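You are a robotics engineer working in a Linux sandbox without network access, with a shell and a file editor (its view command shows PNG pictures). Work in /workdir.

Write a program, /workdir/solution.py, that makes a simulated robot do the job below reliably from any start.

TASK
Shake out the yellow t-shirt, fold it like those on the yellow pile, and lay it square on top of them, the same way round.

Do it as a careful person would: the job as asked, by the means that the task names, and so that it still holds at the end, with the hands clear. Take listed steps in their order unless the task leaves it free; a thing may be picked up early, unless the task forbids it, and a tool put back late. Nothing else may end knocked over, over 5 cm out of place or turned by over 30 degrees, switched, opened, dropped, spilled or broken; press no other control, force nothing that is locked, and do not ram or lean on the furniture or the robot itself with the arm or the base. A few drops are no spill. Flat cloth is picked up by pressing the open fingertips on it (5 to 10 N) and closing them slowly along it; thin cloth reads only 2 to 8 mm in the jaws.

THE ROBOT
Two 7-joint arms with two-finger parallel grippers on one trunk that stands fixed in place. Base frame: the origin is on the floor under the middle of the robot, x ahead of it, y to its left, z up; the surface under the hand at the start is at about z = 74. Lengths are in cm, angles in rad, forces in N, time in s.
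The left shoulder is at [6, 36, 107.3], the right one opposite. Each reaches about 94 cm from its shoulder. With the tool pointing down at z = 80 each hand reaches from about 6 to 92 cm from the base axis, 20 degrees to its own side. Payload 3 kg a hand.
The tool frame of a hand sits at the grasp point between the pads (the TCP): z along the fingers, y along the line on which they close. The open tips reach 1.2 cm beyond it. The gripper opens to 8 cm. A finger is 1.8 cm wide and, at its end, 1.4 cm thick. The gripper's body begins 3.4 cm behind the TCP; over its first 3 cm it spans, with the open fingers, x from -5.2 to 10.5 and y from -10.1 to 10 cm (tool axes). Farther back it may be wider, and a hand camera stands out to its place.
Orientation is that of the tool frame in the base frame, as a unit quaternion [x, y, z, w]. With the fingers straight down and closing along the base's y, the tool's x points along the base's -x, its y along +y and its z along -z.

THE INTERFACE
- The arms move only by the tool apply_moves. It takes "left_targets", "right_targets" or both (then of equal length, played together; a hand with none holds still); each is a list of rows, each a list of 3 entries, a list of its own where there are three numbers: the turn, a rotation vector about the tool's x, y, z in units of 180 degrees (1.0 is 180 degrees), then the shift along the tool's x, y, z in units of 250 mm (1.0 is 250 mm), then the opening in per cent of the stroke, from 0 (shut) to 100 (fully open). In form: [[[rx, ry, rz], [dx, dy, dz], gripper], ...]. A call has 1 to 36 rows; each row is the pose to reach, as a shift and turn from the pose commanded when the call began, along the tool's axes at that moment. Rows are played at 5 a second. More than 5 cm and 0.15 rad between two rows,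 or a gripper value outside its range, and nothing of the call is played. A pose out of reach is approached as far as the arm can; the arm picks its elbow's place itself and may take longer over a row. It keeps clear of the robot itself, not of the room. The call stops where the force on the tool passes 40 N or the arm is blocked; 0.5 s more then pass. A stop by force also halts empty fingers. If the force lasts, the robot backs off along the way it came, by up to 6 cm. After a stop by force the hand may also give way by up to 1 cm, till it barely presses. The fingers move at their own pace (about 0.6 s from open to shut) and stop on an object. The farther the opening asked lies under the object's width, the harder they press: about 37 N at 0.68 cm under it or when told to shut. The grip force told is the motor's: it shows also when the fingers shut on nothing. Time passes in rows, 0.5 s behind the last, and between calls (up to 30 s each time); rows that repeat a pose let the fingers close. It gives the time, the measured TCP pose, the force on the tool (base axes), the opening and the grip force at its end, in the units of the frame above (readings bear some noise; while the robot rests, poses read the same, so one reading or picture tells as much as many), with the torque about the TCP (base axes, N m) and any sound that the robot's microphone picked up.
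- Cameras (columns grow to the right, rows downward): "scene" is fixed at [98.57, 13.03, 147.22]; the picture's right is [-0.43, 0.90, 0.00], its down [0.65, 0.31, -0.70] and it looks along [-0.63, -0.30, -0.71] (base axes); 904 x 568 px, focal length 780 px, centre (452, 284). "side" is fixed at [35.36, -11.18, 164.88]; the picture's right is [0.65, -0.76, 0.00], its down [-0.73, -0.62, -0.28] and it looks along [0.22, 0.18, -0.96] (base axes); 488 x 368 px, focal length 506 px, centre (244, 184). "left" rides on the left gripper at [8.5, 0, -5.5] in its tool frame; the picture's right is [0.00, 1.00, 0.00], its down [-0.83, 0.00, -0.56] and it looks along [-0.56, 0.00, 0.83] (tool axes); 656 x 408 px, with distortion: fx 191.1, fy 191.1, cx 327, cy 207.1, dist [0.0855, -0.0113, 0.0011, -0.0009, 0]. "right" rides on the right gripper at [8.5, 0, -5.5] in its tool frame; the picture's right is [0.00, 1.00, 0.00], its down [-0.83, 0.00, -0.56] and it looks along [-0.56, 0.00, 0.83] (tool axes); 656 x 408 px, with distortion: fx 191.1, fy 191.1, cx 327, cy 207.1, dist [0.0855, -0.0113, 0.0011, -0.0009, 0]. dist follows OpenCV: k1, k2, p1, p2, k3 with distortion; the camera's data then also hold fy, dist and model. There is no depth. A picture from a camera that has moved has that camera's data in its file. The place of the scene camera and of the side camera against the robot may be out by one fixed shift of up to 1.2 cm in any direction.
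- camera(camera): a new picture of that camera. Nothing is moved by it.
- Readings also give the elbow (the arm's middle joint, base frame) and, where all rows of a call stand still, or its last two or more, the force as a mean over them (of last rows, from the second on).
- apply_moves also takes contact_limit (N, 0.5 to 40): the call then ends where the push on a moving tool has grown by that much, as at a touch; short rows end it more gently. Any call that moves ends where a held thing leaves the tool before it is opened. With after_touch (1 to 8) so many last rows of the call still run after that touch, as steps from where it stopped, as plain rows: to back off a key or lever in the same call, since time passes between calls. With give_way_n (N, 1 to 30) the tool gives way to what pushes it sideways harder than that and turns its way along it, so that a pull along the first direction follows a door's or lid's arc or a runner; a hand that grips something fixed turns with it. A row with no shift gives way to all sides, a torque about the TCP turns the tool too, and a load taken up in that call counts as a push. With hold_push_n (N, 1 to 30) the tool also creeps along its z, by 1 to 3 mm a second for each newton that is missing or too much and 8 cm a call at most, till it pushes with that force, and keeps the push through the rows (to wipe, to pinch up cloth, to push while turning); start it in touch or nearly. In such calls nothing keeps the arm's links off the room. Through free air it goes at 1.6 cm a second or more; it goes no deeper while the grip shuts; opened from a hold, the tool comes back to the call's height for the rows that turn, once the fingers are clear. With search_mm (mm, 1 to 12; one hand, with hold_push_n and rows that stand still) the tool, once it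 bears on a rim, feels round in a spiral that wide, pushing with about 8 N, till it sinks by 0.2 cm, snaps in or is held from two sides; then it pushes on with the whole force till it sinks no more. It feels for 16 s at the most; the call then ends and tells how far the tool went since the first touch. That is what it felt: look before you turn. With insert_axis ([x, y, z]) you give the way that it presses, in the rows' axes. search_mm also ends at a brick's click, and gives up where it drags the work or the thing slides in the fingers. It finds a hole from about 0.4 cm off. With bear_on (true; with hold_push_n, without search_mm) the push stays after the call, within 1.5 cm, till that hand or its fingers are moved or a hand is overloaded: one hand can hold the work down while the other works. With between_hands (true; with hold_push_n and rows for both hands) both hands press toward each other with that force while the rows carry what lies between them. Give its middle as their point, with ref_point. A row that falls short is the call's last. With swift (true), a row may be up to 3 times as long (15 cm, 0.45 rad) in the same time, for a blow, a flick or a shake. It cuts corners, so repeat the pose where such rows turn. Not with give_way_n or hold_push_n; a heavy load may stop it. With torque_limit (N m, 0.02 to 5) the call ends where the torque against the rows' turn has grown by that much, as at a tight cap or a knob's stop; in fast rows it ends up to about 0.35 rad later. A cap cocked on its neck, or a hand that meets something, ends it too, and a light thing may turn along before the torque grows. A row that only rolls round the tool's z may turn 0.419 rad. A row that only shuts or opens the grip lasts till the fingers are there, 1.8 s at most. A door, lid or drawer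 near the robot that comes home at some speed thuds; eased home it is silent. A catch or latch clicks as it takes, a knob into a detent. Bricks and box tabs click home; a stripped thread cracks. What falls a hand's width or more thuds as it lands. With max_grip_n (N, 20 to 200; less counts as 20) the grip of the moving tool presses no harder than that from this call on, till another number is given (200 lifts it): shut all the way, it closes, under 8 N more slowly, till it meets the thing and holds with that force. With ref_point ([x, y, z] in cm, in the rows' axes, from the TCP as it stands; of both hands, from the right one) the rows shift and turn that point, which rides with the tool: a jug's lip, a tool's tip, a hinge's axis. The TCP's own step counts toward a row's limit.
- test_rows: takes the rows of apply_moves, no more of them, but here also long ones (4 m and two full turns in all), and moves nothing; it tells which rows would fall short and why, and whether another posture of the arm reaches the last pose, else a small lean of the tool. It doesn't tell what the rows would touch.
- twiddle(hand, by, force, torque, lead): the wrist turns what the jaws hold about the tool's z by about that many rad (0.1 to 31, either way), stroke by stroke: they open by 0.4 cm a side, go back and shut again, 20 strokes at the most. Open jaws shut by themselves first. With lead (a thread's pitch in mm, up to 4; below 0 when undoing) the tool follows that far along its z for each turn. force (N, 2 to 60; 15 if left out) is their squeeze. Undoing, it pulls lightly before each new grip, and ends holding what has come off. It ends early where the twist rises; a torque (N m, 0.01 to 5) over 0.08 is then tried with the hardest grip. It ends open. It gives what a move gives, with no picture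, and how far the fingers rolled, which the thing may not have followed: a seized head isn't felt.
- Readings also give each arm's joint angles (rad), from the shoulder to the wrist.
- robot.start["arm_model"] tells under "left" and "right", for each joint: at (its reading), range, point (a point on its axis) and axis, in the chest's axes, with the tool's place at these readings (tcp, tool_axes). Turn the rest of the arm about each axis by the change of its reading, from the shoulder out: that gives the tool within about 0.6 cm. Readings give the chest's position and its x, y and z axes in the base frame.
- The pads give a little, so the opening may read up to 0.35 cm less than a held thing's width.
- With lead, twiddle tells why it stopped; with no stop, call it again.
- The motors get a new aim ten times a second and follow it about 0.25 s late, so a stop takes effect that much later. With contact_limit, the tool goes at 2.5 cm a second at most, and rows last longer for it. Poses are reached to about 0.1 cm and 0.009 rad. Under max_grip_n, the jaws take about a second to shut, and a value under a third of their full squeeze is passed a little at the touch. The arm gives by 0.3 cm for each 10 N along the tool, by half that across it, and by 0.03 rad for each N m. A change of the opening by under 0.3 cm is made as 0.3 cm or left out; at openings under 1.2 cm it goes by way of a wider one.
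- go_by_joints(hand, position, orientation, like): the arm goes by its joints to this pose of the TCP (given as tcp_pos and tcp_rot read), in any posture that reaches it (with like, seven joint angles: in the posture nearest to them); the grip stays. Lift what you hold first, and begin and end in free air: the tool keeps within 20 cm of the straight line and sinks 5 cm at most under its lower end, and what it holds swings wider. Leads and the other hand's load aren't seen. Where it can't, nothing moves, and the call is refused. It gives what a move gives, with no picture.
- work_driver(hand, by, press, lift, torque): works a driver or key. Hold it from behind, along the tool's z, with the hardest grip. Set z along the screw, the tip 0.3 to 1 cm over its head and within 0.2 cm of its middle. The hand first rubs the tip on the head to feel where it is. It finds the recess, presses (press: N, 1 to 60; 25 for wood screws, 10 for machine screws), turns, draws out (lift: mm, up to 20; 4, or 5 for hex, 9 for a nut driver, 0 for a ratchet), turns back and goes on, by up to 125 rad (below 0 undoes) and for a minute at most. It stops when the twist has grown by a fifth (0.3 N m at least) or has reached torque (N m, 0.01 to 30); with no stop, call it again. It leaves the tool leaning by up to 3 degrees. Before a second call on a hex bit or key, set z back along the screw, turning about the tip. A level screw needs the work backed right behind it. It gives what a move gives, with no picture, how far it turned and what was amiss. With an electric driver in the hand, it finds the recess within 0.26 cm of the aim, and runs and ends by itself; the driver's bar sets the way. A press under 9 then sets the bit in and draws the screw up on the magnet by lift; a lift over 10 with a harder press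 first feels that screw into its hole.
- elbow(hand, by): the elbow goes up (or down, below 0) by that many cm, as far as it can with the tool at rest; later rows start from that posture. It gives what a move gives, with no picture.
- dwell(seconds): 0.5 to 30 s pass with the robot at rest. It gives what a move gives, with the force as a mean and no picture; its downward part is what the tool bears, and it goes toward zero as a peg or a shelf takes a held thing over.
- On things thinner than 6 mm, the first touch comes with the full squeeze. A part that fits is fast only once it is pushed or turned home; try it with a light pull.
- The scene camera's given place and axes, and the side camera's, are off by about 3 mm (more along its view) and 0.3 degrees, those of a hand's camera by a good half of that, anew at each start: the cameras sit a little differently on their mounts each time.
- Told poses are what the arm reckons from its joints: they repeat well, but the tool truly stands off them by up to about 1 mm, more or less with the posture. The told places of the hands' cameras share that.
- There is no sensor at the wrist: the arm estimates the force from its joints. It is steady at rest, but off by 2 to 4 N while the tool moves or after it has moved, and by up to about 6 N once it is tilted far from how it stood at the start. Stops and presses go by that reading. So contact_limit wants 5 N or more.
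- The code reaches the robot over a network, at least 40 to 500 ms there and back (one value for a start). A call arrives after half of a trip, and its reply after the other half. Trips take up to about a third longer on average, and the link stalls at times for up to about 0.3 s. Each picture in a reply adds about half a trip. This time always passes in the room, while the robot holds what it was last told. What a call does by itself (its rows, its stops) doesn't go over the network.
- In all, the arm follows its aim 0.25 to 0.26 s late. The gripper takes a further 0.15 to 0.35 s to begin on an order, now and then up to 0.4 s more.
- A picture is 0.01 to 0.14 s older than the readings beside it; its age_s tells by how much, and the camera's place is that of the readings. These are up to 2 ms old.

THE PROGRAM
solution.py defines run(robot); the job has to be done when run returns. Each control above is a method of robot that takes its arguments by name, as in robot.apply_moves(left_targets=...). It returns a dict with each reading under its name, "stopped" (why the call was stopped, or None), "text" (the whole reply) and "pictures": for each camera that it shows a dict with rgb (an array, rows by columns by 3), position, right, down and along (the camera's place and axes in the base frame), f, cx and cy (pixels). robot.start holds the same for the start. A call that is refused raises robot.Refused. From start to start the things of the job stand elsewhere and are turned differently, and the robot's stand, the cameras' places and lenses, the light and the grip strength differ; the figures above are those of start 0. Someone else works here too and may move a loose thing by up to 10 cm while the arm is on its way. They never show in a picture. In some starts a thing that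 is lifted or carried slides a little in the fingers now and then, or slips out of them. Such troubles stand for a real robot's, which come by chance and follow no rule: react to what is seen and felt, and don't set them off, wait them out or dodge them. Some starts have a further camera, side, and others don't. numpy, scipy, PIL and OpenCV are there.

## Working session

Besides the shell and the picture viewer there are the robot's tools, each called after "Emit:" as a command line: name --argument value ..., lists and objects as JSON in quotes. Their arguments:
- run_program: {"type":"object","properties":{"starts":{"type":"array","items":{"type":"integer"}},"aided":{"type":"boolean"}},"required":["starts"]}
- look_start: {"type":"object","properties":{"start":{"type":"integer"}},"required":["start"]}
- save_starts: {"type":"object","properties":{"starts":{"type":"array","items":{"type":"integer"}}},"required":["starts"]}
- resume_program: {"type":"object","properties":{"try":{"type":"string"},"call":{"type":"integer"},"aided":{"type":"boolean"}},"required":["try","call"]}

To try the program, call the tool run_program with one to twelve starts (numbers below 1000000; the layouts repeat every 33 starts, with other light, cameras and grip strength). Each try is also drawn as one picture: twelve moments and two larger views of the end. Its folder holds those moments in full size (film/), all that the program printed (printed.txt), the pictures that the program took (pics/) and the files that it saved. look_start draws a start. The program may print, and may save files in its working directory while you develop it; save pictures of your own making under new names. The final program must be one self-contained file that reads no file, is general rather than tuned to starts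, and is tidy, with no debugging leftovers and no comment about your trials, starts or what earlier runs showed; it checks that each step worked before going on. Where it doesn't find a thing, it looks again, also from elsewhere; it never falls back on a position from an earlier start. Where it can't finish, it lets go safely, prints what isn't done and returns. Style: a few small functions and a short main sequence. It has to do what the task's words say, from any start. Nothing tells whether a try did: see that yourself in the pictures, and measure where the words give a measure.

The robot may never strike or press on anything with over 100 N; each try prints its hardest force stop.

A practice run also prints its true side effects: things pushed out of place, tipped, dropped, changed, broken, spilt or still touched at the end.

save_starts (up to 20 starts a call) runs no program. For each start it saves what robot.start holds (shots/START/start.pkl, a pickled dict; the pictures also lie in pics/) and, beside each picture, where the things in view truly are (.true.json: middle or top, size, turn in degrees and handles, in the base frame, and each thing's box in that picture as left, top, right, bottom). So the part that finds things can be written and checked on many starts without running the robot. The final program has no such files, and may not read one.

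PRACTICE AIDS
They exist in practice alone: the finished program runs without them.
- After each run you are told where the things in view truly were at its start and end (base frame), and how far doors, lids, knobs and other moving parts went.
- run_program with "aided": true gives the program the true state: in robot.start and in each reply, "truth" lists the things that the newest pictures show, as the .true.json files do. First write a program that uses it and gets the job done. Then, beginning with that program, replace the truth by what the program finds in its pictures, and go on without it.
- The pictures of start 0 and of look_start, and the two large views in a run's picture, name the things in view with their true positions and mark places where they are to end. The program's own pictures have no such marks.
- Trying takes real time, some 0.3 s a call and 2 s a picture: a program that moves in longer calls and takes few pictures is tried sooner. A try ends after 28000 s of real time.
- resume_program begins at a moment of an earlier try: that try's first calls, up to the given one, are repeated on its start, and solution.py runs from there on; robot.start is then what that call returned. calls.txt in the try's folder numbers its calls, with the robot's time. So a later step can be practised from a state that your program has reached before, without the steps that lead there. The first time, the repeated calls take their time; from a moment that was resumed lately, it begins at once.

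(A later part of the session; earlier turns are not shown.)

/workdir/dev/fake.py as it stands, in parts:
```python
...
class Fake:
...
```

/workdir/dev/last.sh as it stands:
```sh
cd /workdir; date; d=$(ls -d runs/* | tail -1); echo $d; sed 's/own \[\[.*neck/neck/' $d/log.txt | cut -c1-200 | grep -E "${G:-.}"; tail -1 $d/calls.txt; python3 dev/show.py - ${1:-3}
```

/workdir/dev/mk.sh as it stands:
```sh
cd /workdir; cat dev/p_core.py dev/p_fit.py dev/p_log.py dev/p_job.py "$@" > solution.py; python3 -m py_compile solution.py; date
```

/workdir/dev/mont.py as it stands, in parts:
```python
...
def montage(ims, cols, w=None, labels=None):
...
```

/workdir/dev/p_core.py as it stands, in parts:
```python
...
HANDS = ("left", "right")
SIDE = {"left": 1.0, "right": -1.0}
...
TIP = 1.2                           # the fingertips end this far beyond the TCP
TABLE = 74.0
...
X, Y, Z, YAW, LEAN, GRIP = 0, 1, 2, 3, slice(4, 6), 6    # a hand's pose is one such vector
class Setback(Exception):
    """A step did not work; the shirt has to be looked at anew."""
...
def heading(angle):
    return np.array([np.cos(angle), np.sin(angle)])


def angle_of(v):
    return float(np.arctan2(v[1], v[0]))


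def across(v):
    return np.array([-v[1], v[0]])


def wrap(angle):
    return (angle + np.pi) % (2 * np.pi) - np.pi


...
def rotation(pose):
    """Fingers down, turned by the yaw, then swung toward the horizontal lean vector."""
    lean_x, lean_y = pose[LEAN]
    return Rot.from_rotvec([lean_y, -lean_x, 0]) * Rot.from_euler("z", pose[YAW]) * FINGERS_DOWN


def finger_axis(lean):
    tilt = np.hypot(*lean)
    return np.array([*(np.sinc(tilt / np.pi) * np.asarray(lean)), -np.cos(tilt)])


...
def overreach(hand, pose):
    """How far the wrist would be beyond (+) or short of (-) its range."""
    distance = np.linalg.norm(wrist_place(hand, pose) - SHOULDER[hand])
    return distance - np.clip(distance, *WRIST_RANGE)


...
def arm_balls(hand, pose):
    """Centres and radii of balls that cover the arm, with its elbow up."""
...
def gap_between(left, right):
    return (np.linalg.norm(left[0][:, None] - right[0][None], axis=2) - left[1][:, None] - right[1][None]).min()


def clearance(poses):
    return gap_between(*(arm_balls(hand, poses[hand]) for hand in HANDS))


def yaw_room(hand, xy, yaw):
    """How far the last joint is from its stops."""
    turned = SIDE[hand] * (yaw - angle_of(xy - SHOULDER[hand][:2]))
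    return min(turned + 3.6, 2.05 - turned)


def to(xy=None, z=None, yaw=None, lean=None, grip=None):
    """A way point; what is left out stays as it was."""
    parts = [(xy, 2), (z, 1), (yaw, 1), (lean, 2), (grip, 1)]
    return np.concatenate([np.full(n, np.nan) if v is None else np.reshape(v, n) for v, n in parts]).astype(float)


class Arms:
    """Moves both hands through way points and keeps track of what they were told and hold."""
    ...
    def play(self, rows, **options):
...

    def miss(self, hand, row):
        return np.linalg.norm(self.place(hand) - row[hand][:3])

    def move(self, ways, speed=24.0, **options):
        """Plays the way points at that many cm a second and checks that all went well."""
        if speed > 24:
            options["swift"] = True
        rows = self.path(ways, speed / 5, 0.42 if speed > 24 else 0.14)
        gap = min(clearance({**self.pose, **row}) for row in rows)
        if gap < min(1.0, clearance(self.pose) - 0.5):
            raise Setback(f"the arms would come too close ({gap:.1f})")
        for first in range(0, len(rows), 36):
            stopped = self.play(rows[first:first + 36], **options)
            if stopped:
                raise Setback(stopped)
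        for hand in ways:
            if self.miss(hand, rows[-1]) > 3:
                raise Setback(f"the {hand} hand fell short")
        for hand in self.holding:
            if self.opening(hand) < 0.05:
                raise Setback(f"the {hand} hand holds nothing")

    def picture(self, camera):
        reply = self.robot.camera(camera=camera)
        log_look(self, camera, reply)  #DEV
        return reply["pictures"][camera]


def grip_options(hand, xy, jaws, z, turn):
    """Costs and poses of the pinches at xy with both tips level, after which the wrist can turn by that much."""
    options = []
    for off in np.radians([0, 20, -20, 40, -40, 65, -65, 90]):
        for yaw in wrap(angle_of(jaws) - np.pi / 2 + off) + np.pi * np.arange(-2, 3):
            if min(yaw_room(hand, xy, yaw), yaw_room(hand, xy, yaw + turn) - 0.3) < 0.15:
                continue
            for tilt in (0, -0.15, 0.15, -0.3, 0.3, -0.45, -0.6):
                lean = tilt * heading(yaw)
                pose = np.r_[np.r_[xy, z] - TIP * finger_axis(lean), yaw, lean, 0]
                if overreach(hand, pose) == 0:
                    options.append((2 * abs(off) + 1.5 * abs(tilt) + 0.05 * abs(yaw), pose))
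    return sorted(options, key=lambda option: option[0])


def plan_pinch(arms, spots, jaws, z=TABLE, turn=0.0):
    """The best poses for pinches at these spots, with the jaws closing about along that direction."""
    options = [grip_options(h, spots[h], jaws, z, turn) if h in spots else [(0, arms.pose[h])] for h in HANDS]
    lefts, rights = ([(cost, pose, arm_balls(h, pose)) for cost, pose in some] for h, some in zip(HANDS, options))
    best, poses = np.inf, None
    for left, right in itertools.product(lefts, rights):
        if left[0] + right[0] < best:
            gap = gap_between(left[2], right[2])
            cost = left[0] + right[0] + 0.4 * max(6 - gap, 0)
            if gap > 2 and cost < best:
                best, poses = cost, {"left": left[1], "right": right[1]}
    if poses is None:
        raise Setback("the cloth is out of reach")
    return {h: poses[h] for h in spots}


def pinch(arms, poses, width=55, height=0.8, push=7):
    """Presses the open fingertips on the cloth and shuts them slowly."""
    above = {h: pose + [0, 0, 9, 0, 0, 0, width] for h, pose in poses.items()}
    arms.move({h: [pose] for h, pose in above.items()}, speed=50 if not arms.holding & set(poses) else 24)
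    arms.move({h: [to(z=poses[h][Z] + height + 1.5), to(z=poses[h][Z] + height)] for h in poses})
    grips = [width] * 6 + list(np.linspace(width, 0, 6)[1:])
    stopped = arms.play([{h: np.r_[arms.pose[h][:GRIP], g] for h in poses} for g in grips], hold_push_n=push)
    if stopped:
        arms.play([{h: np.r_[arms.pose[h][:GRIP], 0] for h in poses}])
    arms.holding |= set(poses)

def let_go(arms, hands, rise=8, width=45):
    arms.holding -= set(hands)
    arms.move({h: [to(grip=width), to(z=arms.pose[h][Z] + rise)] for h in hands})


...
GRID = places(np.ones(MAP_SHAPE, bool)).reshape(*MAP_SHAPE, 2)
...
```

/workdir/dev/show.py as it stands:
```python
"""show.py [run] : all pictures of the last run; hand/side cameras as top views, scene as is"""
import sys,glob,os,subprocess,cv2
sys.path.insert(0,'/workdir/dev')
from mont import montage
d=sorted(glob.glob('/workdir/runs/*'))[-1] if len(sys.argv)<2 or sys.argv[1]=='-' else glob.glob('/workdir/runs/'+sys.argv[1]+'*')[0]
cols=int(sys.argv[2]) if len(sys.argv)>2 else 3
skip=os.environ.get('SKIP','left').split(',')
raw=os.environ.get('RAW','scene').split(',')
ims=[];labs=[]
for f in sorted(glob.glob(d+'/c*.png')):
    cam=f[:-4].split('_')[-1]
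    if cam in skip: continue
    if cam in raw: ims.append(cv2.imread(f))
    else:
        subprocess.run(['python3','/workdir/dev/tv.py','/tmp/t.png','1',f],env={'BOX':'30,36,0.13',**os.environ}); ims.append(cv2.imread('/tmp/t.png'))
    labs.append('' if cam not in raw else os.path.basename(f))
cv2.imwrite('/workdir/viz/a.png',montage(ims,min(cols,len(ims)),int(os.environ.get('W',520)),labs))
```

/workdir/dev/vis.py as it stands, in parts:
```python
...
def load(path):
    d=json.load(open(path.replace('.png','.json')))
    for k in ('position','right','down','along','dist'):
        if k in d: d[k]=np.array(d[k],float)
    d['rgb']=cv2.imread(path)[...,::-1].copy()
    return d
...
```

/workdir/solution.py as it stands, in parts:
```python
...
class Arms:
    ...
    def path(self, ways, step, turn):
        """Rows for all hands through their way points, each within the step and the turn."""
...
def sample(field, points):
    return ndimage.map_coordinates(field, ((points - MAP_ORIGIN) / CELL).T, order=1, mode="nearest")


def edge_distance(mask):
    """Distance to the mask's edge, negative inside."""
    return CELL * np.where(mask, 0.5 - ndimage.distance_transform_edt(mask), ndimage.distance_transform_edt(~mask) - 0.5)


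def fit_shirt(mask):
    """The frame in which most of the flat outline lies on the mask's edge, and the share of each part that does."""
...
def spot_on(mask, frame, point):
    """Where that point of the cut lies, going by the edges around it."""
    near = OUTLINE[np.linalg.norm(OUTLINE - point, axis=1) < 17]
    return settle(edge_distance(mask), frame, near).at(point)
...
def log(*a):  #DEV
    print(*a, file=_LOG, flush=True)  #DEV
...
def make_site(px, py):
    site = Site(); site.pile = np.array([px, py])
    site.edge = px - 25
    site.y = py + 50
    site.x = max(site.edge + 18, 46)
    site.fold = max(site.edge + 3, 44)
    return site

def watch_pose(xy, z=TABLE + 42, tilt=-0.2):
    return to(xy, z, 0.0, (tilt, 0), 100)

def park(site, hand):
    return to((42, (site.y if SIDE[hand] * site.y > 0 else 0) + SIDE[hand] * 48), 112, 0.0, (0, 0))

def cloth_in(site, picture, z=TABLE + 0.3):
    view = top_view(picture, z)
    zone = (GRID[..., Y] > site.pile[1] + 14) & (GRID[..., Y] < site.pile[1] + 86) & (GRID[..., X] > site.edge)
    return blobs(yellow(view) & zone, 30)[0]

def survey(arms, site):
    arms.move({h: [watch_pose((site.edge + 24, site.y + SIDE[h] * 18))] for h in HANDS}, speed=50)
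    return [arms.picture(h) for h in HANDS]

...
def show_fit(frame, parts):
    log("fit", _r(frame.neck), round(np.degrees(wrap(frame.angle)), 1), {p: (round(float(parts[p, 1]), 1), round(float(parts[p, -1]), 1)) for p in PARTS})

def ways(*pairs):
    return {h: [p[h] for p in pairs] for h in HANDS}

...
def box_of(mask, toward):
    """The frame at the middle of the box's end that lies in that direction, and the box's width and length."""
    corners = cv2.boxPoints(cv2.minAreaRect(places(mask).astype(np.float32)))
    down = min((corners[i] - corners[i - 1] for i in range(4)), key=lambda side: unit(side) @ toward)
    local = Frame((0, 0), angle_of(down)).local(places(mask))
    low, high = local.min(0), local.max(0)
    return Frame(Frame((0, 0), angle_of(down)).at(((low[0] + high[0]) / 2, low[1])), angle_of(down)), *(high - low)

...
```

Emit:
resume_program --try "015_start3" --call 52 --aided true

```text
start 3: the program ran to its end; ended at 149 s after 15 calls; force stops 0; side effects: none; picture: runs/017_start3/film.png
truly, at the start (base frame, cm): yellow t-shirt middle [66.5, -9.5, 77.0], its own corners (two of the hem, then the upper outer ends) [[59.3, -6.0, 74.2], [64.9, -12.1, 74.5], [63.7, -17.6, 74.1], [62.8, 0.3, 74.1]], the middle of its top edge [75.8, -13.8, 74.9], 18% lying open; potted nerve plant middle [44.0, 41.5, 77.3], turned -90.0 degrees; folded yellow t-shirt middle [61.0, -48.3, 77.1], turned -89.0 degrees; folded yellow t-shirt middle [61.9, -47.8, 75.0], turned -91.0 degrees; glasshouse roof middle [54.0, 49.0, 77.3], turned -90.0 degrees; potted moss middle [44.0, 49.0, 76.5], turned -90.0 degrees; eaves frame middle [68.0, 49.0, 74.5], turned -90.0 degrees
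truly, at the end (base frame, cm): yellow t-shirt middle [54.0, -18.5, 75.3], its own corners (two of the hem, then the upper outer ends) [[64.2, -7.6, 75.0], [63.0, -25.2, 75.0], [59.2, -21.7, 75.2], [58.4, -9.3, 76.0]], the middle of its top edge [67.1, -20.4, 74.2], 34% lying open; potted moss middle [44.0, 49.0, 76.5], turned -90.0 degrees; potted nerve plant middle [44.0, 41.5, 77.3], turned -90.0 degrees; glasshouse roof middle [54.0, 49.0, 77.3], turned -90.0 degrees; folded yellow t-shirt middle [61.0, -48.3, 77.1], turned -89.0 degrees
```

```bash
cd /workdir; W=640 BOX=20,24,0.07 sh dev/last.sh 3
```

```text
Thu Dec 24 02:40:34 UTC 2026
runs/017_start3
[1] look left neck [55.0, -22.6, 74.2] open 0.59 top 77.3{}
strip [ 54.62500122 -23.00000025] 1.5707963705062866 23.750000174845525 47.499999868865785 {'left': array([63.92500019,  0.7500001 ]), 'right': array([45.32500019,  0.74999928])} {'left': array([ 6.42
       -3.00000000e-01, -1.31134170e-08,  0.00000000e+00]), 'right': array([4.49703759e+01, 7.49999267e-01, 7.51464038e+01, 4.37113900e-08,
       3.00000000e-01, 1.31134170e-08, 0.00000000e+00])} 4.324811072064374
[2] t=128.0 w=5 n=8 swift l:[64.2, 14.8, 89.2] y-3.14 L0.30 F[-0.9, 0.7, 1.7] o4.42 q[0.4, -0.1, 0.2, -2.9] r:[45.0, -13.3, 89.2] y0.00 L0.30 F[1.4, 0.5, 0.1] o4.42 q[-0.3, 0.7, -0.7, 1.1] 
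[3] t=129.2 w=6 n=2 swift l:[64.2, 0.8, 84.1] y-3.14 L0.30 F[-2.2, 2.3, 0.1] o4.42 q[0.6, -0.1, 0.2, -2.7] r:[45.1, 0.8, 84.1] y0.00 L0.30 F[-0.3, 0.8, -1.2] o4.42 q[0.0, 0.7, -1.1, 1.7] 
[4] t=130.4 w=10 n=3 l:[64.3, 0.8, 75.9] y-3.14 L0.30 F[-1.0, 2.6, 1.3] o4.42 q[0.5, -0.0, 0.2, -2.7] r:[45.1, 0.8, 76.0] y0.00 L0.30 F[0.3, 0.9, 0.0] o4.42 q[0.2, 0.5, -1.4, 1.9] 
[5] t=133.8 w=41 n=11 hold_push_n l:[64.1, 0.7, 75.6] y-3.14 L0.30 F[-0.8, -0.3, 7.8] o0.32 q[0.5, -0.0, 0.2, -2.7] r:[45.3, 0.8, 75.6] y-0.00 L0.30 F[0.8, -0.1, 7.2] o0.51 q[0.2, 0.5, -1.4, 1.9] 
[6] t=136.4 w=70 n=9 l:[64.2, -19.2, 105.6] y-3.14 L0.29 F[-1.2, 1.6, 1.2] o0.32 q[0.7, 0.0, 0.2, -2.5] r:[45.3, -19.2, 105.8] y-0.00 L0.30 F[-0.1, 0.9, -2.6] o0.51 q[0.1, 0.4, 0.1, 0.4] 
[7] look scene neck [53.0, -22.3, 81.4] open 0.14 top 106.5{}
[8] t=140.3 w=107 n=14 l:[70.0, -8.4, 102.7] y-1.56 L0.30 F[-2.2, -0.2, 0.9] o0.32 q[0.7, -0.2, 0.4, -1.2] r:[70.0, -27.4, 102.8] y1.58 L0.30 F[1.1, -0.6, 0.8] o0.48 q[0.2, -0.1, 0.4, -1.7] 
[9] look scene neck [73.4, -20.1, 78.4] open 0.14 top 103.3{}
[10] t=144.3 w=145 n=16 l:[44.5, -8.4, 76.3] y-1.56 L0.30 F[-0.6, 0.3, 3.0] o0.32 q[0.8, 0.1, 0.8, -1.4] r:[44.6, -27.5, 76.3] y1.58 L0.30 F[1.1, 0.5, 2.3] o0.48 q[0.1, 0.2, 1.1, -2.4] 
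[11] look scene neck [66.9, -20.4, 74.4] open 0.33 top 78.5{}
[12] t=146.8 w=161 n=3 l:[44.4, -8.5, 84.2] y-1.56 L0.30 F[-0.1, 1.0, -0.2] o2.82 q[0.9, -0.0, 0.6, -1.3] r:[44.6, -27.4, 84.3] y1.58 L0.30 F[-0.5, 0.7, 1.9] o2.78 q[0.1, 0.1, 0.8, -2.1] 
[13] t=149.0 w=163 n=7 swift l:[41.9, 49.7, 111.7] y0.00 L0.00 F[-0.7, 0.5, 0.8] o2.82 q[0.2, -0.4, -0.3, -0.1] r:[52.1, -17.9, 107.8] y0.00 L0.20 F[1.6, 0.2, -0.4] o7.94 q[0.1, 0.2, 0.1, 0.3] 
[14] look right neck [67.1, -20.4, 74.2] open 0.34 top 78.4{}
[15] look scene neck [67.1, -20.4, 74.2] open 0.34 top 78.4{}
67 149.2 s camera
```

View /workdir/viz/a.png

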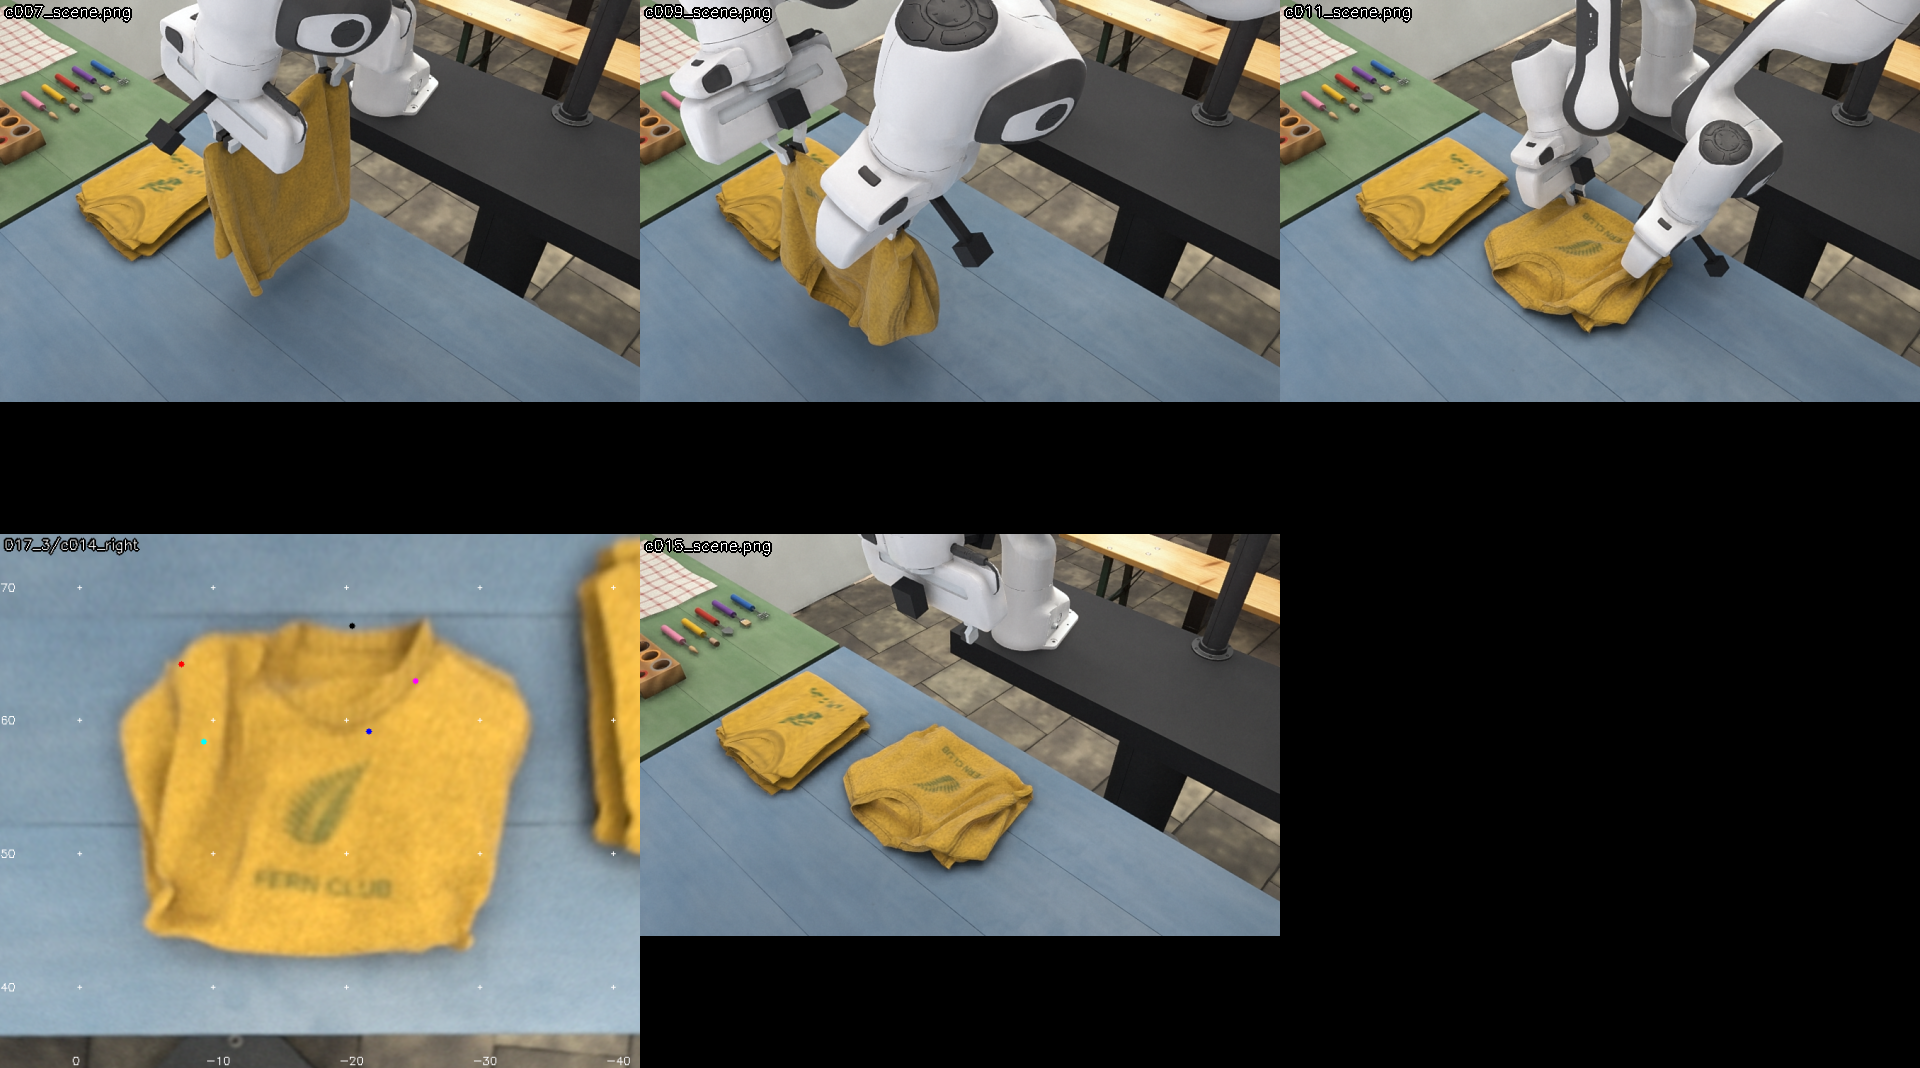

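```bash
cd /workdir; for r in 009 010 011 012 013 014; do d=$(ls -d runs/${r}_*); echo $d $(ls $d | grep png | tr '\n' ' '); done; for r in 010 011 012; do echo == $r; sed -n '/^def run/,$p' runs/${r}_start0/solution.py | cut -c1-220; done
```

```text
runs/009_start0 c008_scene.png c009_side.png c011_side.png c015_left.png c016_right.png film.png
runs/010_start0 c008_scene.png c010_side.png c014_left.png c015_right.png film.png
runs/011_start0 c007_left.png c008_right.png film.png
runs/012_start0 film.png
runs/013_start0 c006_scene.png c008_scene.png c010_scene.png c013_left.png c014_right.png c015_scene.png film.png
runs/014_start0 c009_side.png c011_side.png c014_left.png c015_right.png c016_scene.png film.png
== 010
def run(robot):
    arms = Arms(robot)
    site = make_site(56, -43.3)
    try:
        arms.move({"left": [to(z=TABLE + 3)]})
        let_go(arms, ["left"])
        was = Frame((56.0, 22.0), np.radians(-134.8))
        pinch(arms, {"left": grip_pose("left", was.at((10.6, 3.0)), was.sideways)})
        HELD = {"left": np.array([-10.6, 3.0]), "right": np.array([-16.2, 45.3])}
        frame = Frame((50, 27), -np.pi / 2)
        far = frame.neck[0] + 27.3 + 7
        yaws = {"left": arms.pose["left"][YAW] + np.radians(45), "right": 0.0}
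        def hang(x, dz):
            return {h: to((x, frame.at(p)[1]), TABLE + 27.3 - p[0] + dz, yaws[h], (0, 0)) for h, p in HELD.items()}
        arms.move(ways({"left": to((62, 14), TABLE + 22), "right": to((50, -20), TABLE + 20)}, hang(62, 8)))
        arms.move(ways(*[hang(62, 8 + dz) for dz in (10, 10, -2, -2) * 2]), speed=65)
        arms.picture("scene")
        arms.move(ways(hang(far, 4), hang(far, 4), hang(far, 4), hang(far, 0), {h: to(frame.at(p), TABLE + 2.5, lean=(0, 0)) for h, p in HELD.items()}))
        arms.picture("side")
        arms.move({"right": [to(frame.at((-14, 45.3)), TABLE + 5), to(frame.at((-8, 45.3)), TABLE + 5), to(frame.at((-4.5, 45.3)), TABLE + 2.3)]}, speed=12)
        let_go(arms, HANDS, width=35)
        mask = see(arms, site); frame, parts = fit_shirt(mask); show_fit(frame, parts)
    except Setback as e:
        log("SETBACK", e); print("SETBACK", e)
== 011
def run(robot):
    arms = Arms(robot)
    site = make_site(56, -43.3)
    try:
        frame = Frame((44.9, 26.2), np.radians(-84.9))
        held = {"left": frame.local(np.array([70.0, 16.5])), "right": frame.local(np.array([64.8, -16.5]))}
        log(held)
        pinch(arms, {h: grip_pose(h, frame.at(p), frame.sideways) for h, p in held.items()})
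        fold_over(arms, frame, held, 11.0)
        see(arms, site)
    except Setback as e:
        log("SETBACK", e); print("SETBACK", e)
== 012
def run(robot):
    arms = Arms(robot)
    site = make_site(56, -43.3)
    try:
        frame = Frame((46.5, 26.3), np.radians(-84.5))
        arms.move({"right": [to((42, -50), 112)]}, speed=50)
        pinch(arms, {"left": grip_pose("left", frame.at((0, 2.2)), frame.down)})
        r = 21
        arc = lambda a: to(frame.at((0, 23.2 - r * np.cos(np.radians(a)))), TABLE + 2 + 0.8 * r * np.sin(np.radians(a)) + 1.5 * a / 180)
        arms.move({"left": [arc(a) for a in (20, 45, 70)]}, speed=15)
        arms.picture("scene")
        arms.move({"left": [arc(a) for a in (90, 115, 140)]}, speed=15)
        arms.picture("scene")
        arms.move({"left": [arc(a) for a in (160, 180)]}, speed=15)
        arms.picture("scene")
        let_go(arms, ["left"], width=45)
        see(arms, site)
        arms.picture("scene")
    except Setback as e:
        log("SETBACK", e); print("SETBACK", e)
```

```bash
cd /workdir; grep -A14 "^def fold_over" runs/011_start0/solution.py | cut -c1-220; BOX=28,34,0.12 python3 dev/tv.py /tmp/a.png 2 runs/010_start0/c015_right.png runs/011_start0/c008_right.png runs/013_start0/c014_right.png runs/014_start0/c015_right.png; python3 - <<'EOF'
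import sys; sys.path.insert(0,'/workdir/dev')
import cv2; from mont import montage
a=cv2.imread('/tmp/a.png'); b=cv2.imread('/workdir/runs/011_start0/film/'+sorted(__import__('os').listdir('/workdir/runs/011_start0/film'))[-1])
cv2.imwrite('/workdir/viz/a.png',montage([a,b],2,950))
EOF
```

```text
def fold_over(arms, frame, held, line=10.4):
    way = {h: [] for h in held}
    for h, p in held.items():
        side = np.sign(p[0]); r = abs(p[0]) - line
        for a in np.radians([25, 55, 90, 125, 155, 180]):
            way[h].append(to(frame.at((side * (line + r * np.cos(a)), p[1])), TABLE + 1.7 + 0.75 * r * np.sin(a) + 0.8 * a / np.pi))
    arms.move(way, speed=15)
    let_go(arms, list(held), width=35)

def run(robot):
    arms = Arms(robot)
    site = make_site(56, -43.3)
    try:
        frame = Frame((44.9, 26.2), np.radians(-84.9))
        held = {"left": frame.local(np.array([70.0, 16.5])), "right": frame.local(np.array([64.8, -16.5]))}
```

View /workdir/viz/a.png

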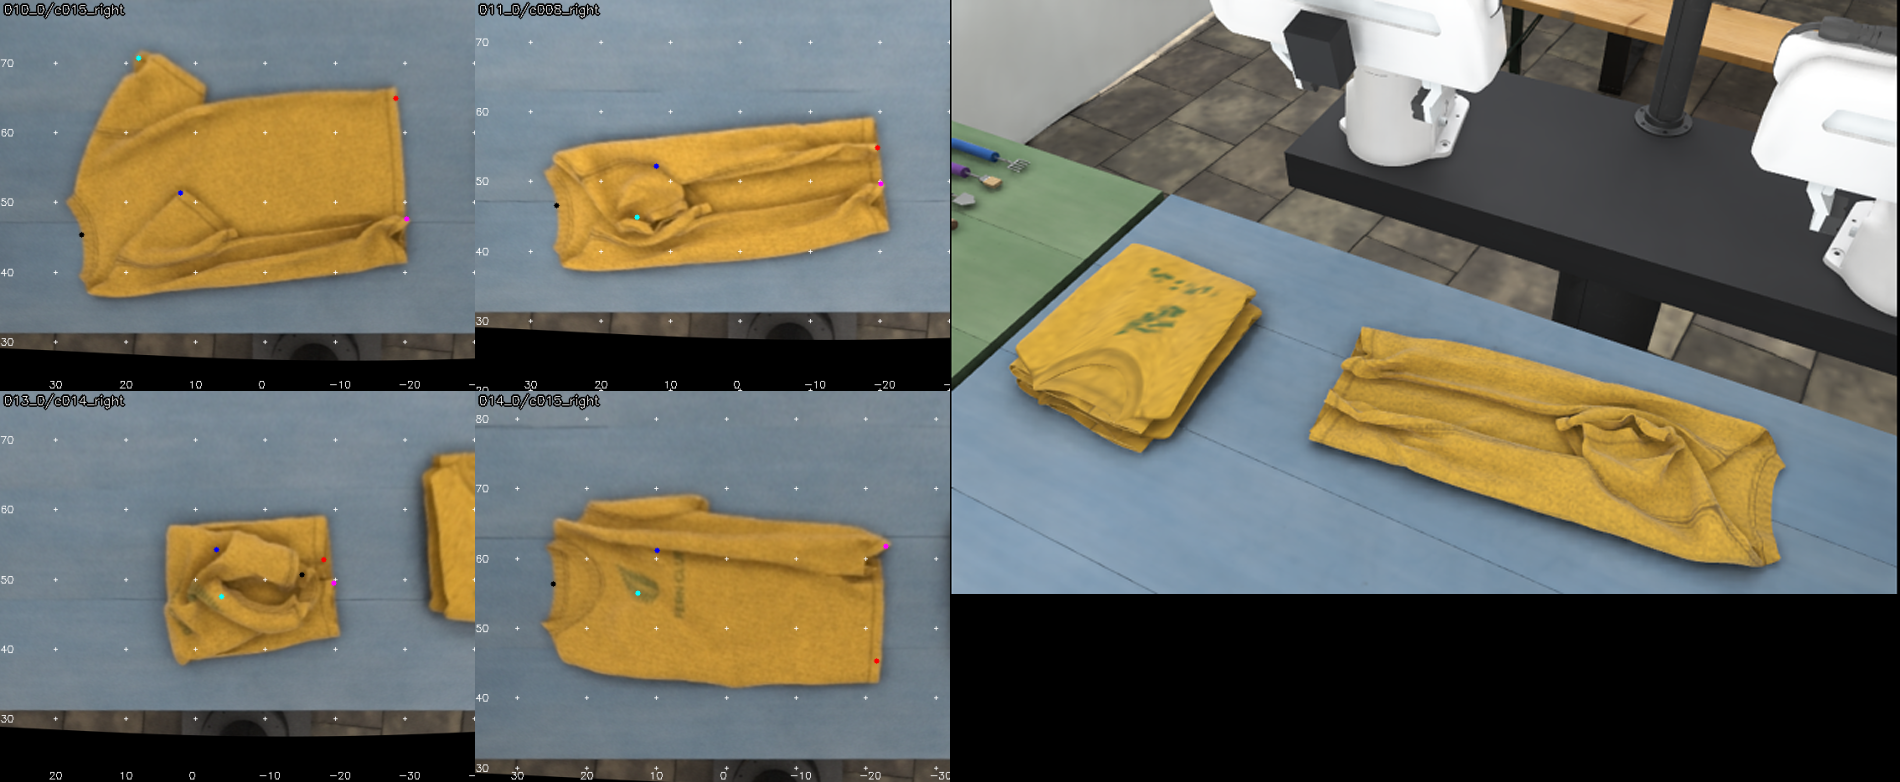

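```bash
cd /workdir; grep -h "look right" runs/011_start0/log.txt runs/010_start0/log.txt | sed 's/own.*neck/neck/'; cat > /tmp/m1.py <<'EOF'
import os; os.makedirs('/tmp/w',exist_ok=True); os.chdir('/tmp/w')
exec(open('/workdir/dev/p_core.py').read())
def opts(hand,xy):
    out=[]
    for yaw in np.radians(np.arange(-270,271,22.5)):
        if yaw_room(hand,xy,yaw)<0.15: continue
        for tilt in (0,0.3,-0.3,-0.6):
            lean=tilt*heading(yaw); pose=np.r_[np.r_[xy,TABLE]-TIP*finger_axis(lean),yaw,lean,0]
            if overreach(hand,pose)==0: out.append(arm_balls(hand,pose))
    return out
def best(c,ang,half=8.5):
    l=opts('left',c+half*heading(ang)); r=opts('right',c-half*heading(ang))
    if not l or not r: return None
    L=np.array([b[0] for b in l]); R=np.array([b[0] for b in r]); rad=l[0][1]
    d=np.linalg.norm(L[:,None,:,None]-R[None,:,None,:],axis=-1)-rad[:,None]-rad[None]
    return d.min((2,3)).max()
for a in (180,160,135,90):
    print('line right->left at',a,'(180 = right far)')
    for x in (80,72,64,56,48,40,32):
        print(x,' '.join('  . ' if (b:=best(np.array([x,y],float),np.radians(a))) is None else f'{b:4.0f}' for y in range(40,-41,-8)))
    print('  ',' '.join(f'{y:4d}' for y in range(40,-41,-8)))
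EOF
time python3 /tmp/m1.py
```

```text
[8] look right neck [46.5, 26.3, 74.2] open 0.46 top 78.0{}
[15] look right neck [45.4, 26.3, 74.2] open 0.69 top 77.0{}
line right->left at 180 (180 = right far)
80   .    .    .    .    .    .    .    -5   .    .    . 
72   .    .    .    .    -3   -1    1    3    3   .    . 
64   .    .    .    -0    3    7    6    7    7    6   . 
56   .    .     0    6    9    8    8    7    7    7    6
48   .     1    6   10   10   10    9    8    8    7    7
40   .    -0    6    8   10   10   10    9    9    9    8
32   -4   -2   -0    6   10   10   10   10   10    9    9
     40   32   24   16    8    0   -8  -16  -24  -32  -40
line right->left at 160 (180 = right far)
80   .    .    .    .    .    .    -1   -1   .    .    . 
72   .    .    .    .     3    4    8    8    7   .    . 
64   .    .    .     4   10   10   10    9    8    7   . 
56   .    .     6   10   10   10   10   10    9    8    7
48   .     6   11   11   10   10   10   10   10    9    8
40    2    5    5    8   11   10   10   10   10    9    9
32    1   -1    0    5   10   10   10   10   10   10    9
     40   32   24   16    8    0   -8  -16  -24  -32  -40
line right->left at 135 (180 = right far)
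80   .    .    .    .    .     3    4    4   .    .    . 
72   .    .    .     5    6    9   10   10   10    7   . 
64   .    .     5   12   12   11   11   10   10   10   . 
56   .     5   12   12   12   12   11   10   10   10   10
48    8   12   12   12   12   12   11   10   10   10   10
40    9   10    8    8   12   12   11   10   10   10   10
32    8    5    3    3    5   12   12   10   10   10   10
     40   32   24   16    8    0   -8  -16  -24  -32  -40
line right->left at 90 (180 = right far)
80   .    .    .    10    9   12    9   10   .    .    . 
72   .    .    10   12   12   12   12   12   10   .    . 
64   .    10   12   12   12   12   12   12   12   10   . 
56   10   12   12   12   12   12   12   12   12   12   10
48   11   12   12   12   12   12   12   12   12   12   11
40   11   12   12   12   12   12   12   12   12   12   11
32   10   10   10   10   12   12   12   10   10   10   10
     40   32   24   16    8    0   -8  -16  -24  -32  -40
real	0m7.701s
user	0m7.227s
sys	0m0.392s
```

```bash
cd /workdir; tail -8 runs/010_start0/log.txt | cut -c1-260; tail -3 runs/010_start0/calls.txt; python3 - <<'EOF'
import re
s=open('/workdir/dev/p_core.py').read()
old=s[s.index("def grip_options"):s.index("def let_go")]
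new='''def grip_options(hand, xy, jaws, z, turn):
    """Costs and poses of the pinches at xy with both tips level, after which the wrist can turn by that much."""
    options = []
    for off in np.radians([0, 20, -20, 40, -40, 65, -65, 90]):
        for yaw in wrap(angle_of(jaws) - np.pi / 2 + off) + np.pi * np.arange(-2, 3):
            if min(yaw_room(hand, xy, yaw), yaw_room(hand, xy, yaw + turn) - 0.3) < 0.15:
                continue
            for tilt in (0, -0.15, 0.15, -0.3, 0.3, -0.45, -0.6):
                lean = tilt * heading(yaw)
                pose = np.r_[np.r_[xy, z] - TIP * finger_axis(lean), yaw, lean, 0]
                if overreach(hand, pose) == 0:
                    options.append((2 * abs(off) + 1.5 * abs(tilt) + 0.05 * abs(yaw), pose))
    return sorted(options, key=lambda option: option[0])


def plan_pinch(arms, spots, jaws, z=TABLE, turn=0.0):
    """The best poses for pinches at these spots, with the jaws closing about along that direction."""
    jaws = jaws if isinstance(jaws, dict) else dict.fromkeys(spots, jaws)
    options = [grip_options(h, spots[h], jaws[h], z, turn) if h in spots else [(0, arms.pose[h])] for h in HANDS]
    lefts, rights = ([(cost, pose, arm_balls(h, pose)) for cost, pose in some] for h, some in zip(HANDS, options))
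    best, poses = np.inf, None
    for left, right in itertools.product(lefts, rights):
        if left[0] + right[0] < best:
            gap = gap_between(left[2], right[2])
            cost = left[0] + right[0] + 0.4 * max(6 - gap, 0)
            if gap > 2 and cost < best:
                best, poses = cost, {"left": left[1], "right": right[1]}
    if poses is None:
        raise Setback("the cloth is out of reach")
    return {h: poses[h] for h in spots}


def pinch(arms, poses, width=55, height=0.8, push=7):
    """Presses the open fingertips on the cloth and shuts them slowly."""
    above = {h: pose + [0, 0, 9, 0, 0, 0, width] for h, pose in poses.items()}
    way = {h: [pose] for h, pose in above.items()}
    if arms.least_gap(arms.path(way, 10, 0.42)) < 2:
        way = {h: [pose + [0, 15 * SIDE[h], 6, 0, 0, 0, 0], pose] for h, pose in above.items()}
    arms.move(way, speed=50 if not arms.holding & set(poses) else 24)
    arms.move({h: [to(z=poses[h][Z] + height + 1.5), to(z=poses[h][Z] + height)] for h in poses})
    grips = [width] * 6 + list(np.linspace(width, 0, 6)[1:])
    stopped = arms.play([{h: np.r_[arms.pose[h][:GRIP], g] for h in poses} for g in grips], hold_push_n=push)
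    if stopped:
        arms.play([{h: np.r_[arms.pose[h][:GRIP], 0] for h in poses}])
    arms.holding |= set(poses)


'''
s=s.replace(old,new)
s=s.replace('''        gap = min(clearance({**self.pose, **row}) for row in rows)
''','''        gap = self.least_gap(rows)
''').replace('''    def miss(self, hand, row):''','''    def least_gap(self, rows):
        return min(clearance({**self.pose, **row}) for row in rows)

    def miss(self, hand, row):''')
open('/workdir/dev/p_core.py','w').write(s)
EOF
cat > dev/p_end.py <<'EOF'


class Pair2:
    """Both hands as they hold an edge of the cloth between them."""

    def __init__(self, arms, width=None):
        line = (arms.pose["left"] - arms.pose["right"])[:2]
        self.width = np.linalg.norm(line) if width is None else width
        self.angle, self.middle = angle_of(line), arms.pose["right"][:2] + line / 2
        self.yaw = {h: arms.pose[h][YAW] - self.angle for h in HANDS}
        self.lean = {h: np.array([arms.pose[h][LEAN] @ d for d in (heading(self.angle), across(heading(self.angle)))]) for h in HANDS}

    def at(self, xy, height, angle=np.pi / 2, skew=0.0, drag=0.0):
        half, line = np.sqrt(self.width ** 2 - skew ** 2) / 2, heading(angle)
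        return {h: to(xy + SIDE[h] * half * line, TABLE + height + SIDE[h] * skew / 2, self.yaw[h] + angle,
                      (self.lean[h] + [0, drag]) @ [line, across(line)]) for h in HANDS}


def edge_along(mask, start, direction):
    line = start + np.outer(np.arange(0, 40, 0.1), direction)
    return line[np.argmax(sample(edge_distance(mask), line) > 0)]


ARCH = [(0.12, 0.5), (0.3, 0.8), (0.5, 0.88), (0.68, 0.7), (0.86, 0.36), (1, 0)]

def arch(start, end, low=2.5):
    span = np.linalg.norm(end - start) / 2
    return [to(start + s * (end - start), TABLE + 1.5 + s * (low - 1.5) + z * span) for s, z in ARCH]


def fold_flap(arms, mask, frame, line, cuff=(23.4, 14.3), along=True, width=35):
    side = np.sign(frame.sideways[0])
    held = {"left": np.array(cuff) * [side, 1], "right": np.array([16.2 * side, 45.0])}
    spots = {h: spot_on(mask, frame, held[h]) for h in HANDS}
    jaws = {"left": frame.at((-5.6 * side, 9.4)) - frame.neck if along else frame.sideways, "right": frame.down if along else frame.sideways}
    pinch(arms, plan_pinch(arms, spots, jaws), width)
    ends = {h: spots[h] - 2 * (abs(held[h][0]) - line) * side * frame.sideways for h in HANDS}
    arms.move({h: arch(spots[h], ends[h]) for h in HANDS}, speed=15)
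    let_go(arms, HANDS, width=width)


def corner_spots(mask, frame, length, inset):
    """The two spots at the frame's end, inside its corners."""
    spots = {}
    for h in HANDS:
        out = frame.sideways * np.sign(frame.sideways[0]) * SIDE[h]
        side = edge_along(mask, frame.at((0, 6)), out) - inset[0] * out
        spots[h] = edge_along(mask, side, -frame.down) + inset[1] * frame.down
    return spots


def half_fold(arms, mask, width=40, along=True):
    frame, breadth, length = box_of(mask, np.array([0, -1.0]))
    spots = corner_spots(mask, frame, length, (1.8, 1.5))
    poses = plan_pinch(arms, spots, frame.down if along else frame.sideways)
    log("strip", frame.neck, frame.angle, breadth, length, spots, clearance(poses))
    pinch(arms, poses, width)
    arms.move({h: arch(spots[h], spots[h] + (length - 5.5) * frame.down, 3.0) for h in HANDS}, speed=18)
    let_go(arms, HANDS, width=width)


def transfer(arms, mask, pile, width=50, along=True):
    frame, breadth, length = box_of(mask, np.array([0, 1.0]))
    spots = corner_spots(mask, frame, length, (1.8, 2.0))
    poses = plan_pinch(arms, spots, frame.down if along else frame.sideways, turn=np.pi / 2)
    log("packet", frame.neck, frame.angle, breadth, length, spots, clearance(poses))
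    pinch(arms, poses, width, height=1.2)
    pair = Pair2(arms)
    top = pair.middle + 16 * frame.down
    arms.move(ways(pair.at(pair.middle + 5 * frame.down, 11, pair.angle), pair.at(top, 25, pair.angle), pair.at(top, 32, pair.angle)))
    arms.picture("scene")
    near = pile - [12.2, 0]
    arms.move(ways(*[pair.at(top + (near - top) * s, 32, pair.angle + (np.pi / 2 - pair.angle) * s) for s in np.linspace(0, 1, 7)[1:]]))
    arms.picture("scene")
    arms.move(ways(*[pair.at(near, 30)] * 3, pair.at(near, 4 + 21), pair.at(near + [20.5, 0], 4 + 3.5)), speed=15)
    arms.picture("scene")
    let_go(arms, HANDS, width=35)
EOF
cat > dev/f4.py <<'EOF'


def run(robot):
    arms = Arms(robot)
    site = make_site(56, -43.3)
    try:
        mask = cloth_in(site, arms.picture("left")) & cloth_in(site, robot.start["pictures"]["right"])
        frame, parts = fit_shirt(mask); show_fit(frame, parts)
        fold_flap(arms, mask, frame, 11.8)
        half_fold(arms, see(arms, site, TABLE + 0.8))
        transfer(arms, see(arms, site, TABLE + 1.2), site.pile)
        arms.move({"left": [park(site, "left")], "right": [watch_pose(site.pile - [4, 0], TABLE + 38)]}, speed=50)
        arms.picture("right")
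        arms.picture("scene")
    except Setback as e:
        log("SETBACK", e); print("SETBACK", e)
EOF
sh dev/mk.sh dev/p_end.py dev/f4.py
cat > /tmp/t2.py <<'EOF'
import sys; sys.path.insert(0,'/workdir/dev')
import os; os.makedirs('/tmp/w',exist_ok=True); os.chdir('/tmp/w')
exec(open('/workdir/solution.py').read())
from vis import load
from fake import Fake
f=Fake(0)
for h,y in (('left',24.7),('right',-11.3)):
    p=watch_pose((55,y)); f.start[h+'_tcp_pos']=p[:3].tolist(); f.start[h+'_tcp_rot']=rotation(p).as_quat().tolist()
f.start['pictures']['left']=load('/workdir/runs/010_start0/c014_left.png'); f.start['pictures']['right']=load('/workdir/runs/010_start0/c015_right.png')
f.r=dict(f.start)
def box(x0,x1,y0,y1): return (GRID[...,0]>x0)&(GRID[...,0]<x1)&(GRID[...,1]>y0)&(GRID[...,1]<y1)
ms=[box(38,59,-20,27),box(38,59,3,27)]
def see(arms,site,z=0): survey(arms,site); return ms.pop(0)
run(f); print(open('log.txt').read())
EOF
python3 /tmp/t2.py | sed 's/F\[[^]]*\]//g; s/q\[[^]]*\]//g' | grep -v look| cut -c1-300
```

```text
[9] t=91.4 w=122 n=26 l:[39.3, 24.1, 76.3] y1.58 L0.00 F[1.5, -1.4, 1.7] o0.34 q[0.4, -0.0, 0.3, 1.7] r:[33.8, -18.4, 76.5] y0.00 L0.00 F[2.5, 0.5, 1.9] o0.32 q[0.5, -0.0, -0.3, 0.8] 
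[10] look side own [[63.4, -18.4, 74.2], [32.2, -18.2, 75.8], [51.1, 13.2, 74.9], [70.9, 18.0, 75.3]] neck [46.3, 27.7, 74.2] open 0.74 top 77.1{}
[11] t=94.5 w=139 n=7 r:[45.6, -18.3, 76.4] y0.00 L0.00 F[0.4, 0.6, 2.1] o0.32 q[0.3, 0.1, -0.2, 0.6] 
[12] t=101.7 w=164 n=3 l:[39.4, 24.1, 84.3] y1.58 L0.00 F[0.5, -2.3, -0.5] o2.84 q[0.7, -0.3, -0.0, 1.9] r:[45.5, -18.4, 84.3] y0.00 L0.00 F[2.3, -1.5, 2.8] o2.83 q[0.2, 0.2, -0.1, 0.5] 
[13] t=103.6 w=166 n=4 swift l:[55.0, 23.9, 115.8] y0.00 L0.20 F[-1.7, 0.2, 1.6] o7.96 q[0.7, -0.5, 0.0, 0.2] r:[54.8, -12.3, 116.1] y0.00 L0.20 F[0.4, -0.7, 1.0] o7.99 q[0.2, 0.2, 0.1, 0.4] 
[14] look left own [[64.9, -18.7, 74.2], [47.6, -20.2, 74.9], [51.4, 12.1, 74.7], [70.7, 18.2, 75.2]] neck [45.4, 26.3, 74.2] open 0.69 top 77.0{}
[15] look right own [[64.9, -18.7, 74.2], [47.6, -20.2, 74.9], [51.4, 12.1, 74.7], [70.7, 18.2, 75.2]] neck [45.4, 26.3, 74.2] open 0.69 top 77.0{}
fit [44.0, 26.2] -83.9 {'collar': (1.0, 1.0), 'shoulder': (1.0, 0.2), 'sleeve': (0.8, 0.0), 'cuff': (0.9, 0.0), 'armpit': (0.7, 0.0), 'side': (1.0, 0.0), 'hem': (1.0, 0.4)}
38 103.6 s apply_moves
39 104.1 s camera
40 104.9 s camera
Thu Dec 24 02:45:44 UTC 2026
SETBACK the arms would come too close (-1.0)
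fit [44.0, 26.2] -83.9 {'collar': (1.0, 1.0), 'shoulder': (1.0, 0.2), 'sleeve': (0.8, 0.0), 'cuff': (0.9, 0.0), 'armpit': (0.7, 0.0), 'side': (1.0, 0.0), 'hem': (1.0, 0.4)}
[2] t=1.6 w=1 n=4 swift l:[68.6, 14.5, 84.2] y-0.43 L0.00  o2.8000000000000003  r:[64.5, -17.1, 84.2] y0.11 L0.00  o2.8000000000000003  
[3] t=3.0 w=1 n=3 l:[68.6, 14.5, 76.0] y-0.43 L0.00  o2.8000000000000003  r:[64.5, -17.1, 76.0] y0.11 L0.00  o2.8000000000000003  
[4] t=6.0 w=1 n=11 hold_push_n l:[68.6, 14.5, 75.4] y-0.43 L0.00  o0.3  r:[64.5, -17.1, 75.4] y0.11 L0.00  o0.3  
[5] t=9.4 w=1 n=13 l:[45.5, 12.1, 76.5] y-0.43 L0.00  o0.3  r:[55.8, -18.0, 76.5] y0.11 L0.00  o0.3  
[6] t=10.8 w=1 n=3 l:[45.5, 12.1, 84.5] y-0.43 L0.00  o2.8000000000000003  r:[55.8, -18.0, 84.5] y0.11 L0.00  o2.8000000000000003  
[7] t=12.4 w=1 n=4 swift l:[55.0, 24.7, 116.0] y0.00 L0.20  o8.0  r:[55.0, -11.3, 116.0] y0.00 L0.20  o8.0  
strip [ 48.50000102 -19.75000045] 1.5707963705062866 20.500002032579616 46.50000089608345 {'left': array([ 57.10000096, -18.45000007]), 'right': array([ 39.90000096, -18.45000082])} 4.720100425832415
[10] t=14.4 w=1 n=6 swift l:[57.3, -18.5, 84.2] y0.00 L0.15  o3.2  r:[39.5, -18.5, 84.1] y0.00 L0.27  o3.2  
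[11] t=15.8 w=1 n=3 l:[57.3, -18.5, 76.0] y0.00 L0.15  o3.2  r:[39.5, -18.5, 75.9] y0.00 L0.27  o3.2  
[12] t=18.8 w=1 n=11 hold_push_n l:[57.3, -18.5, 75.4] y0.00 L0.15  o0.3  r:[39.5, -18.5, 75.4] y0.00 L0.27  o0.3  
SETBACK the arms would come too close (-1.0)
```

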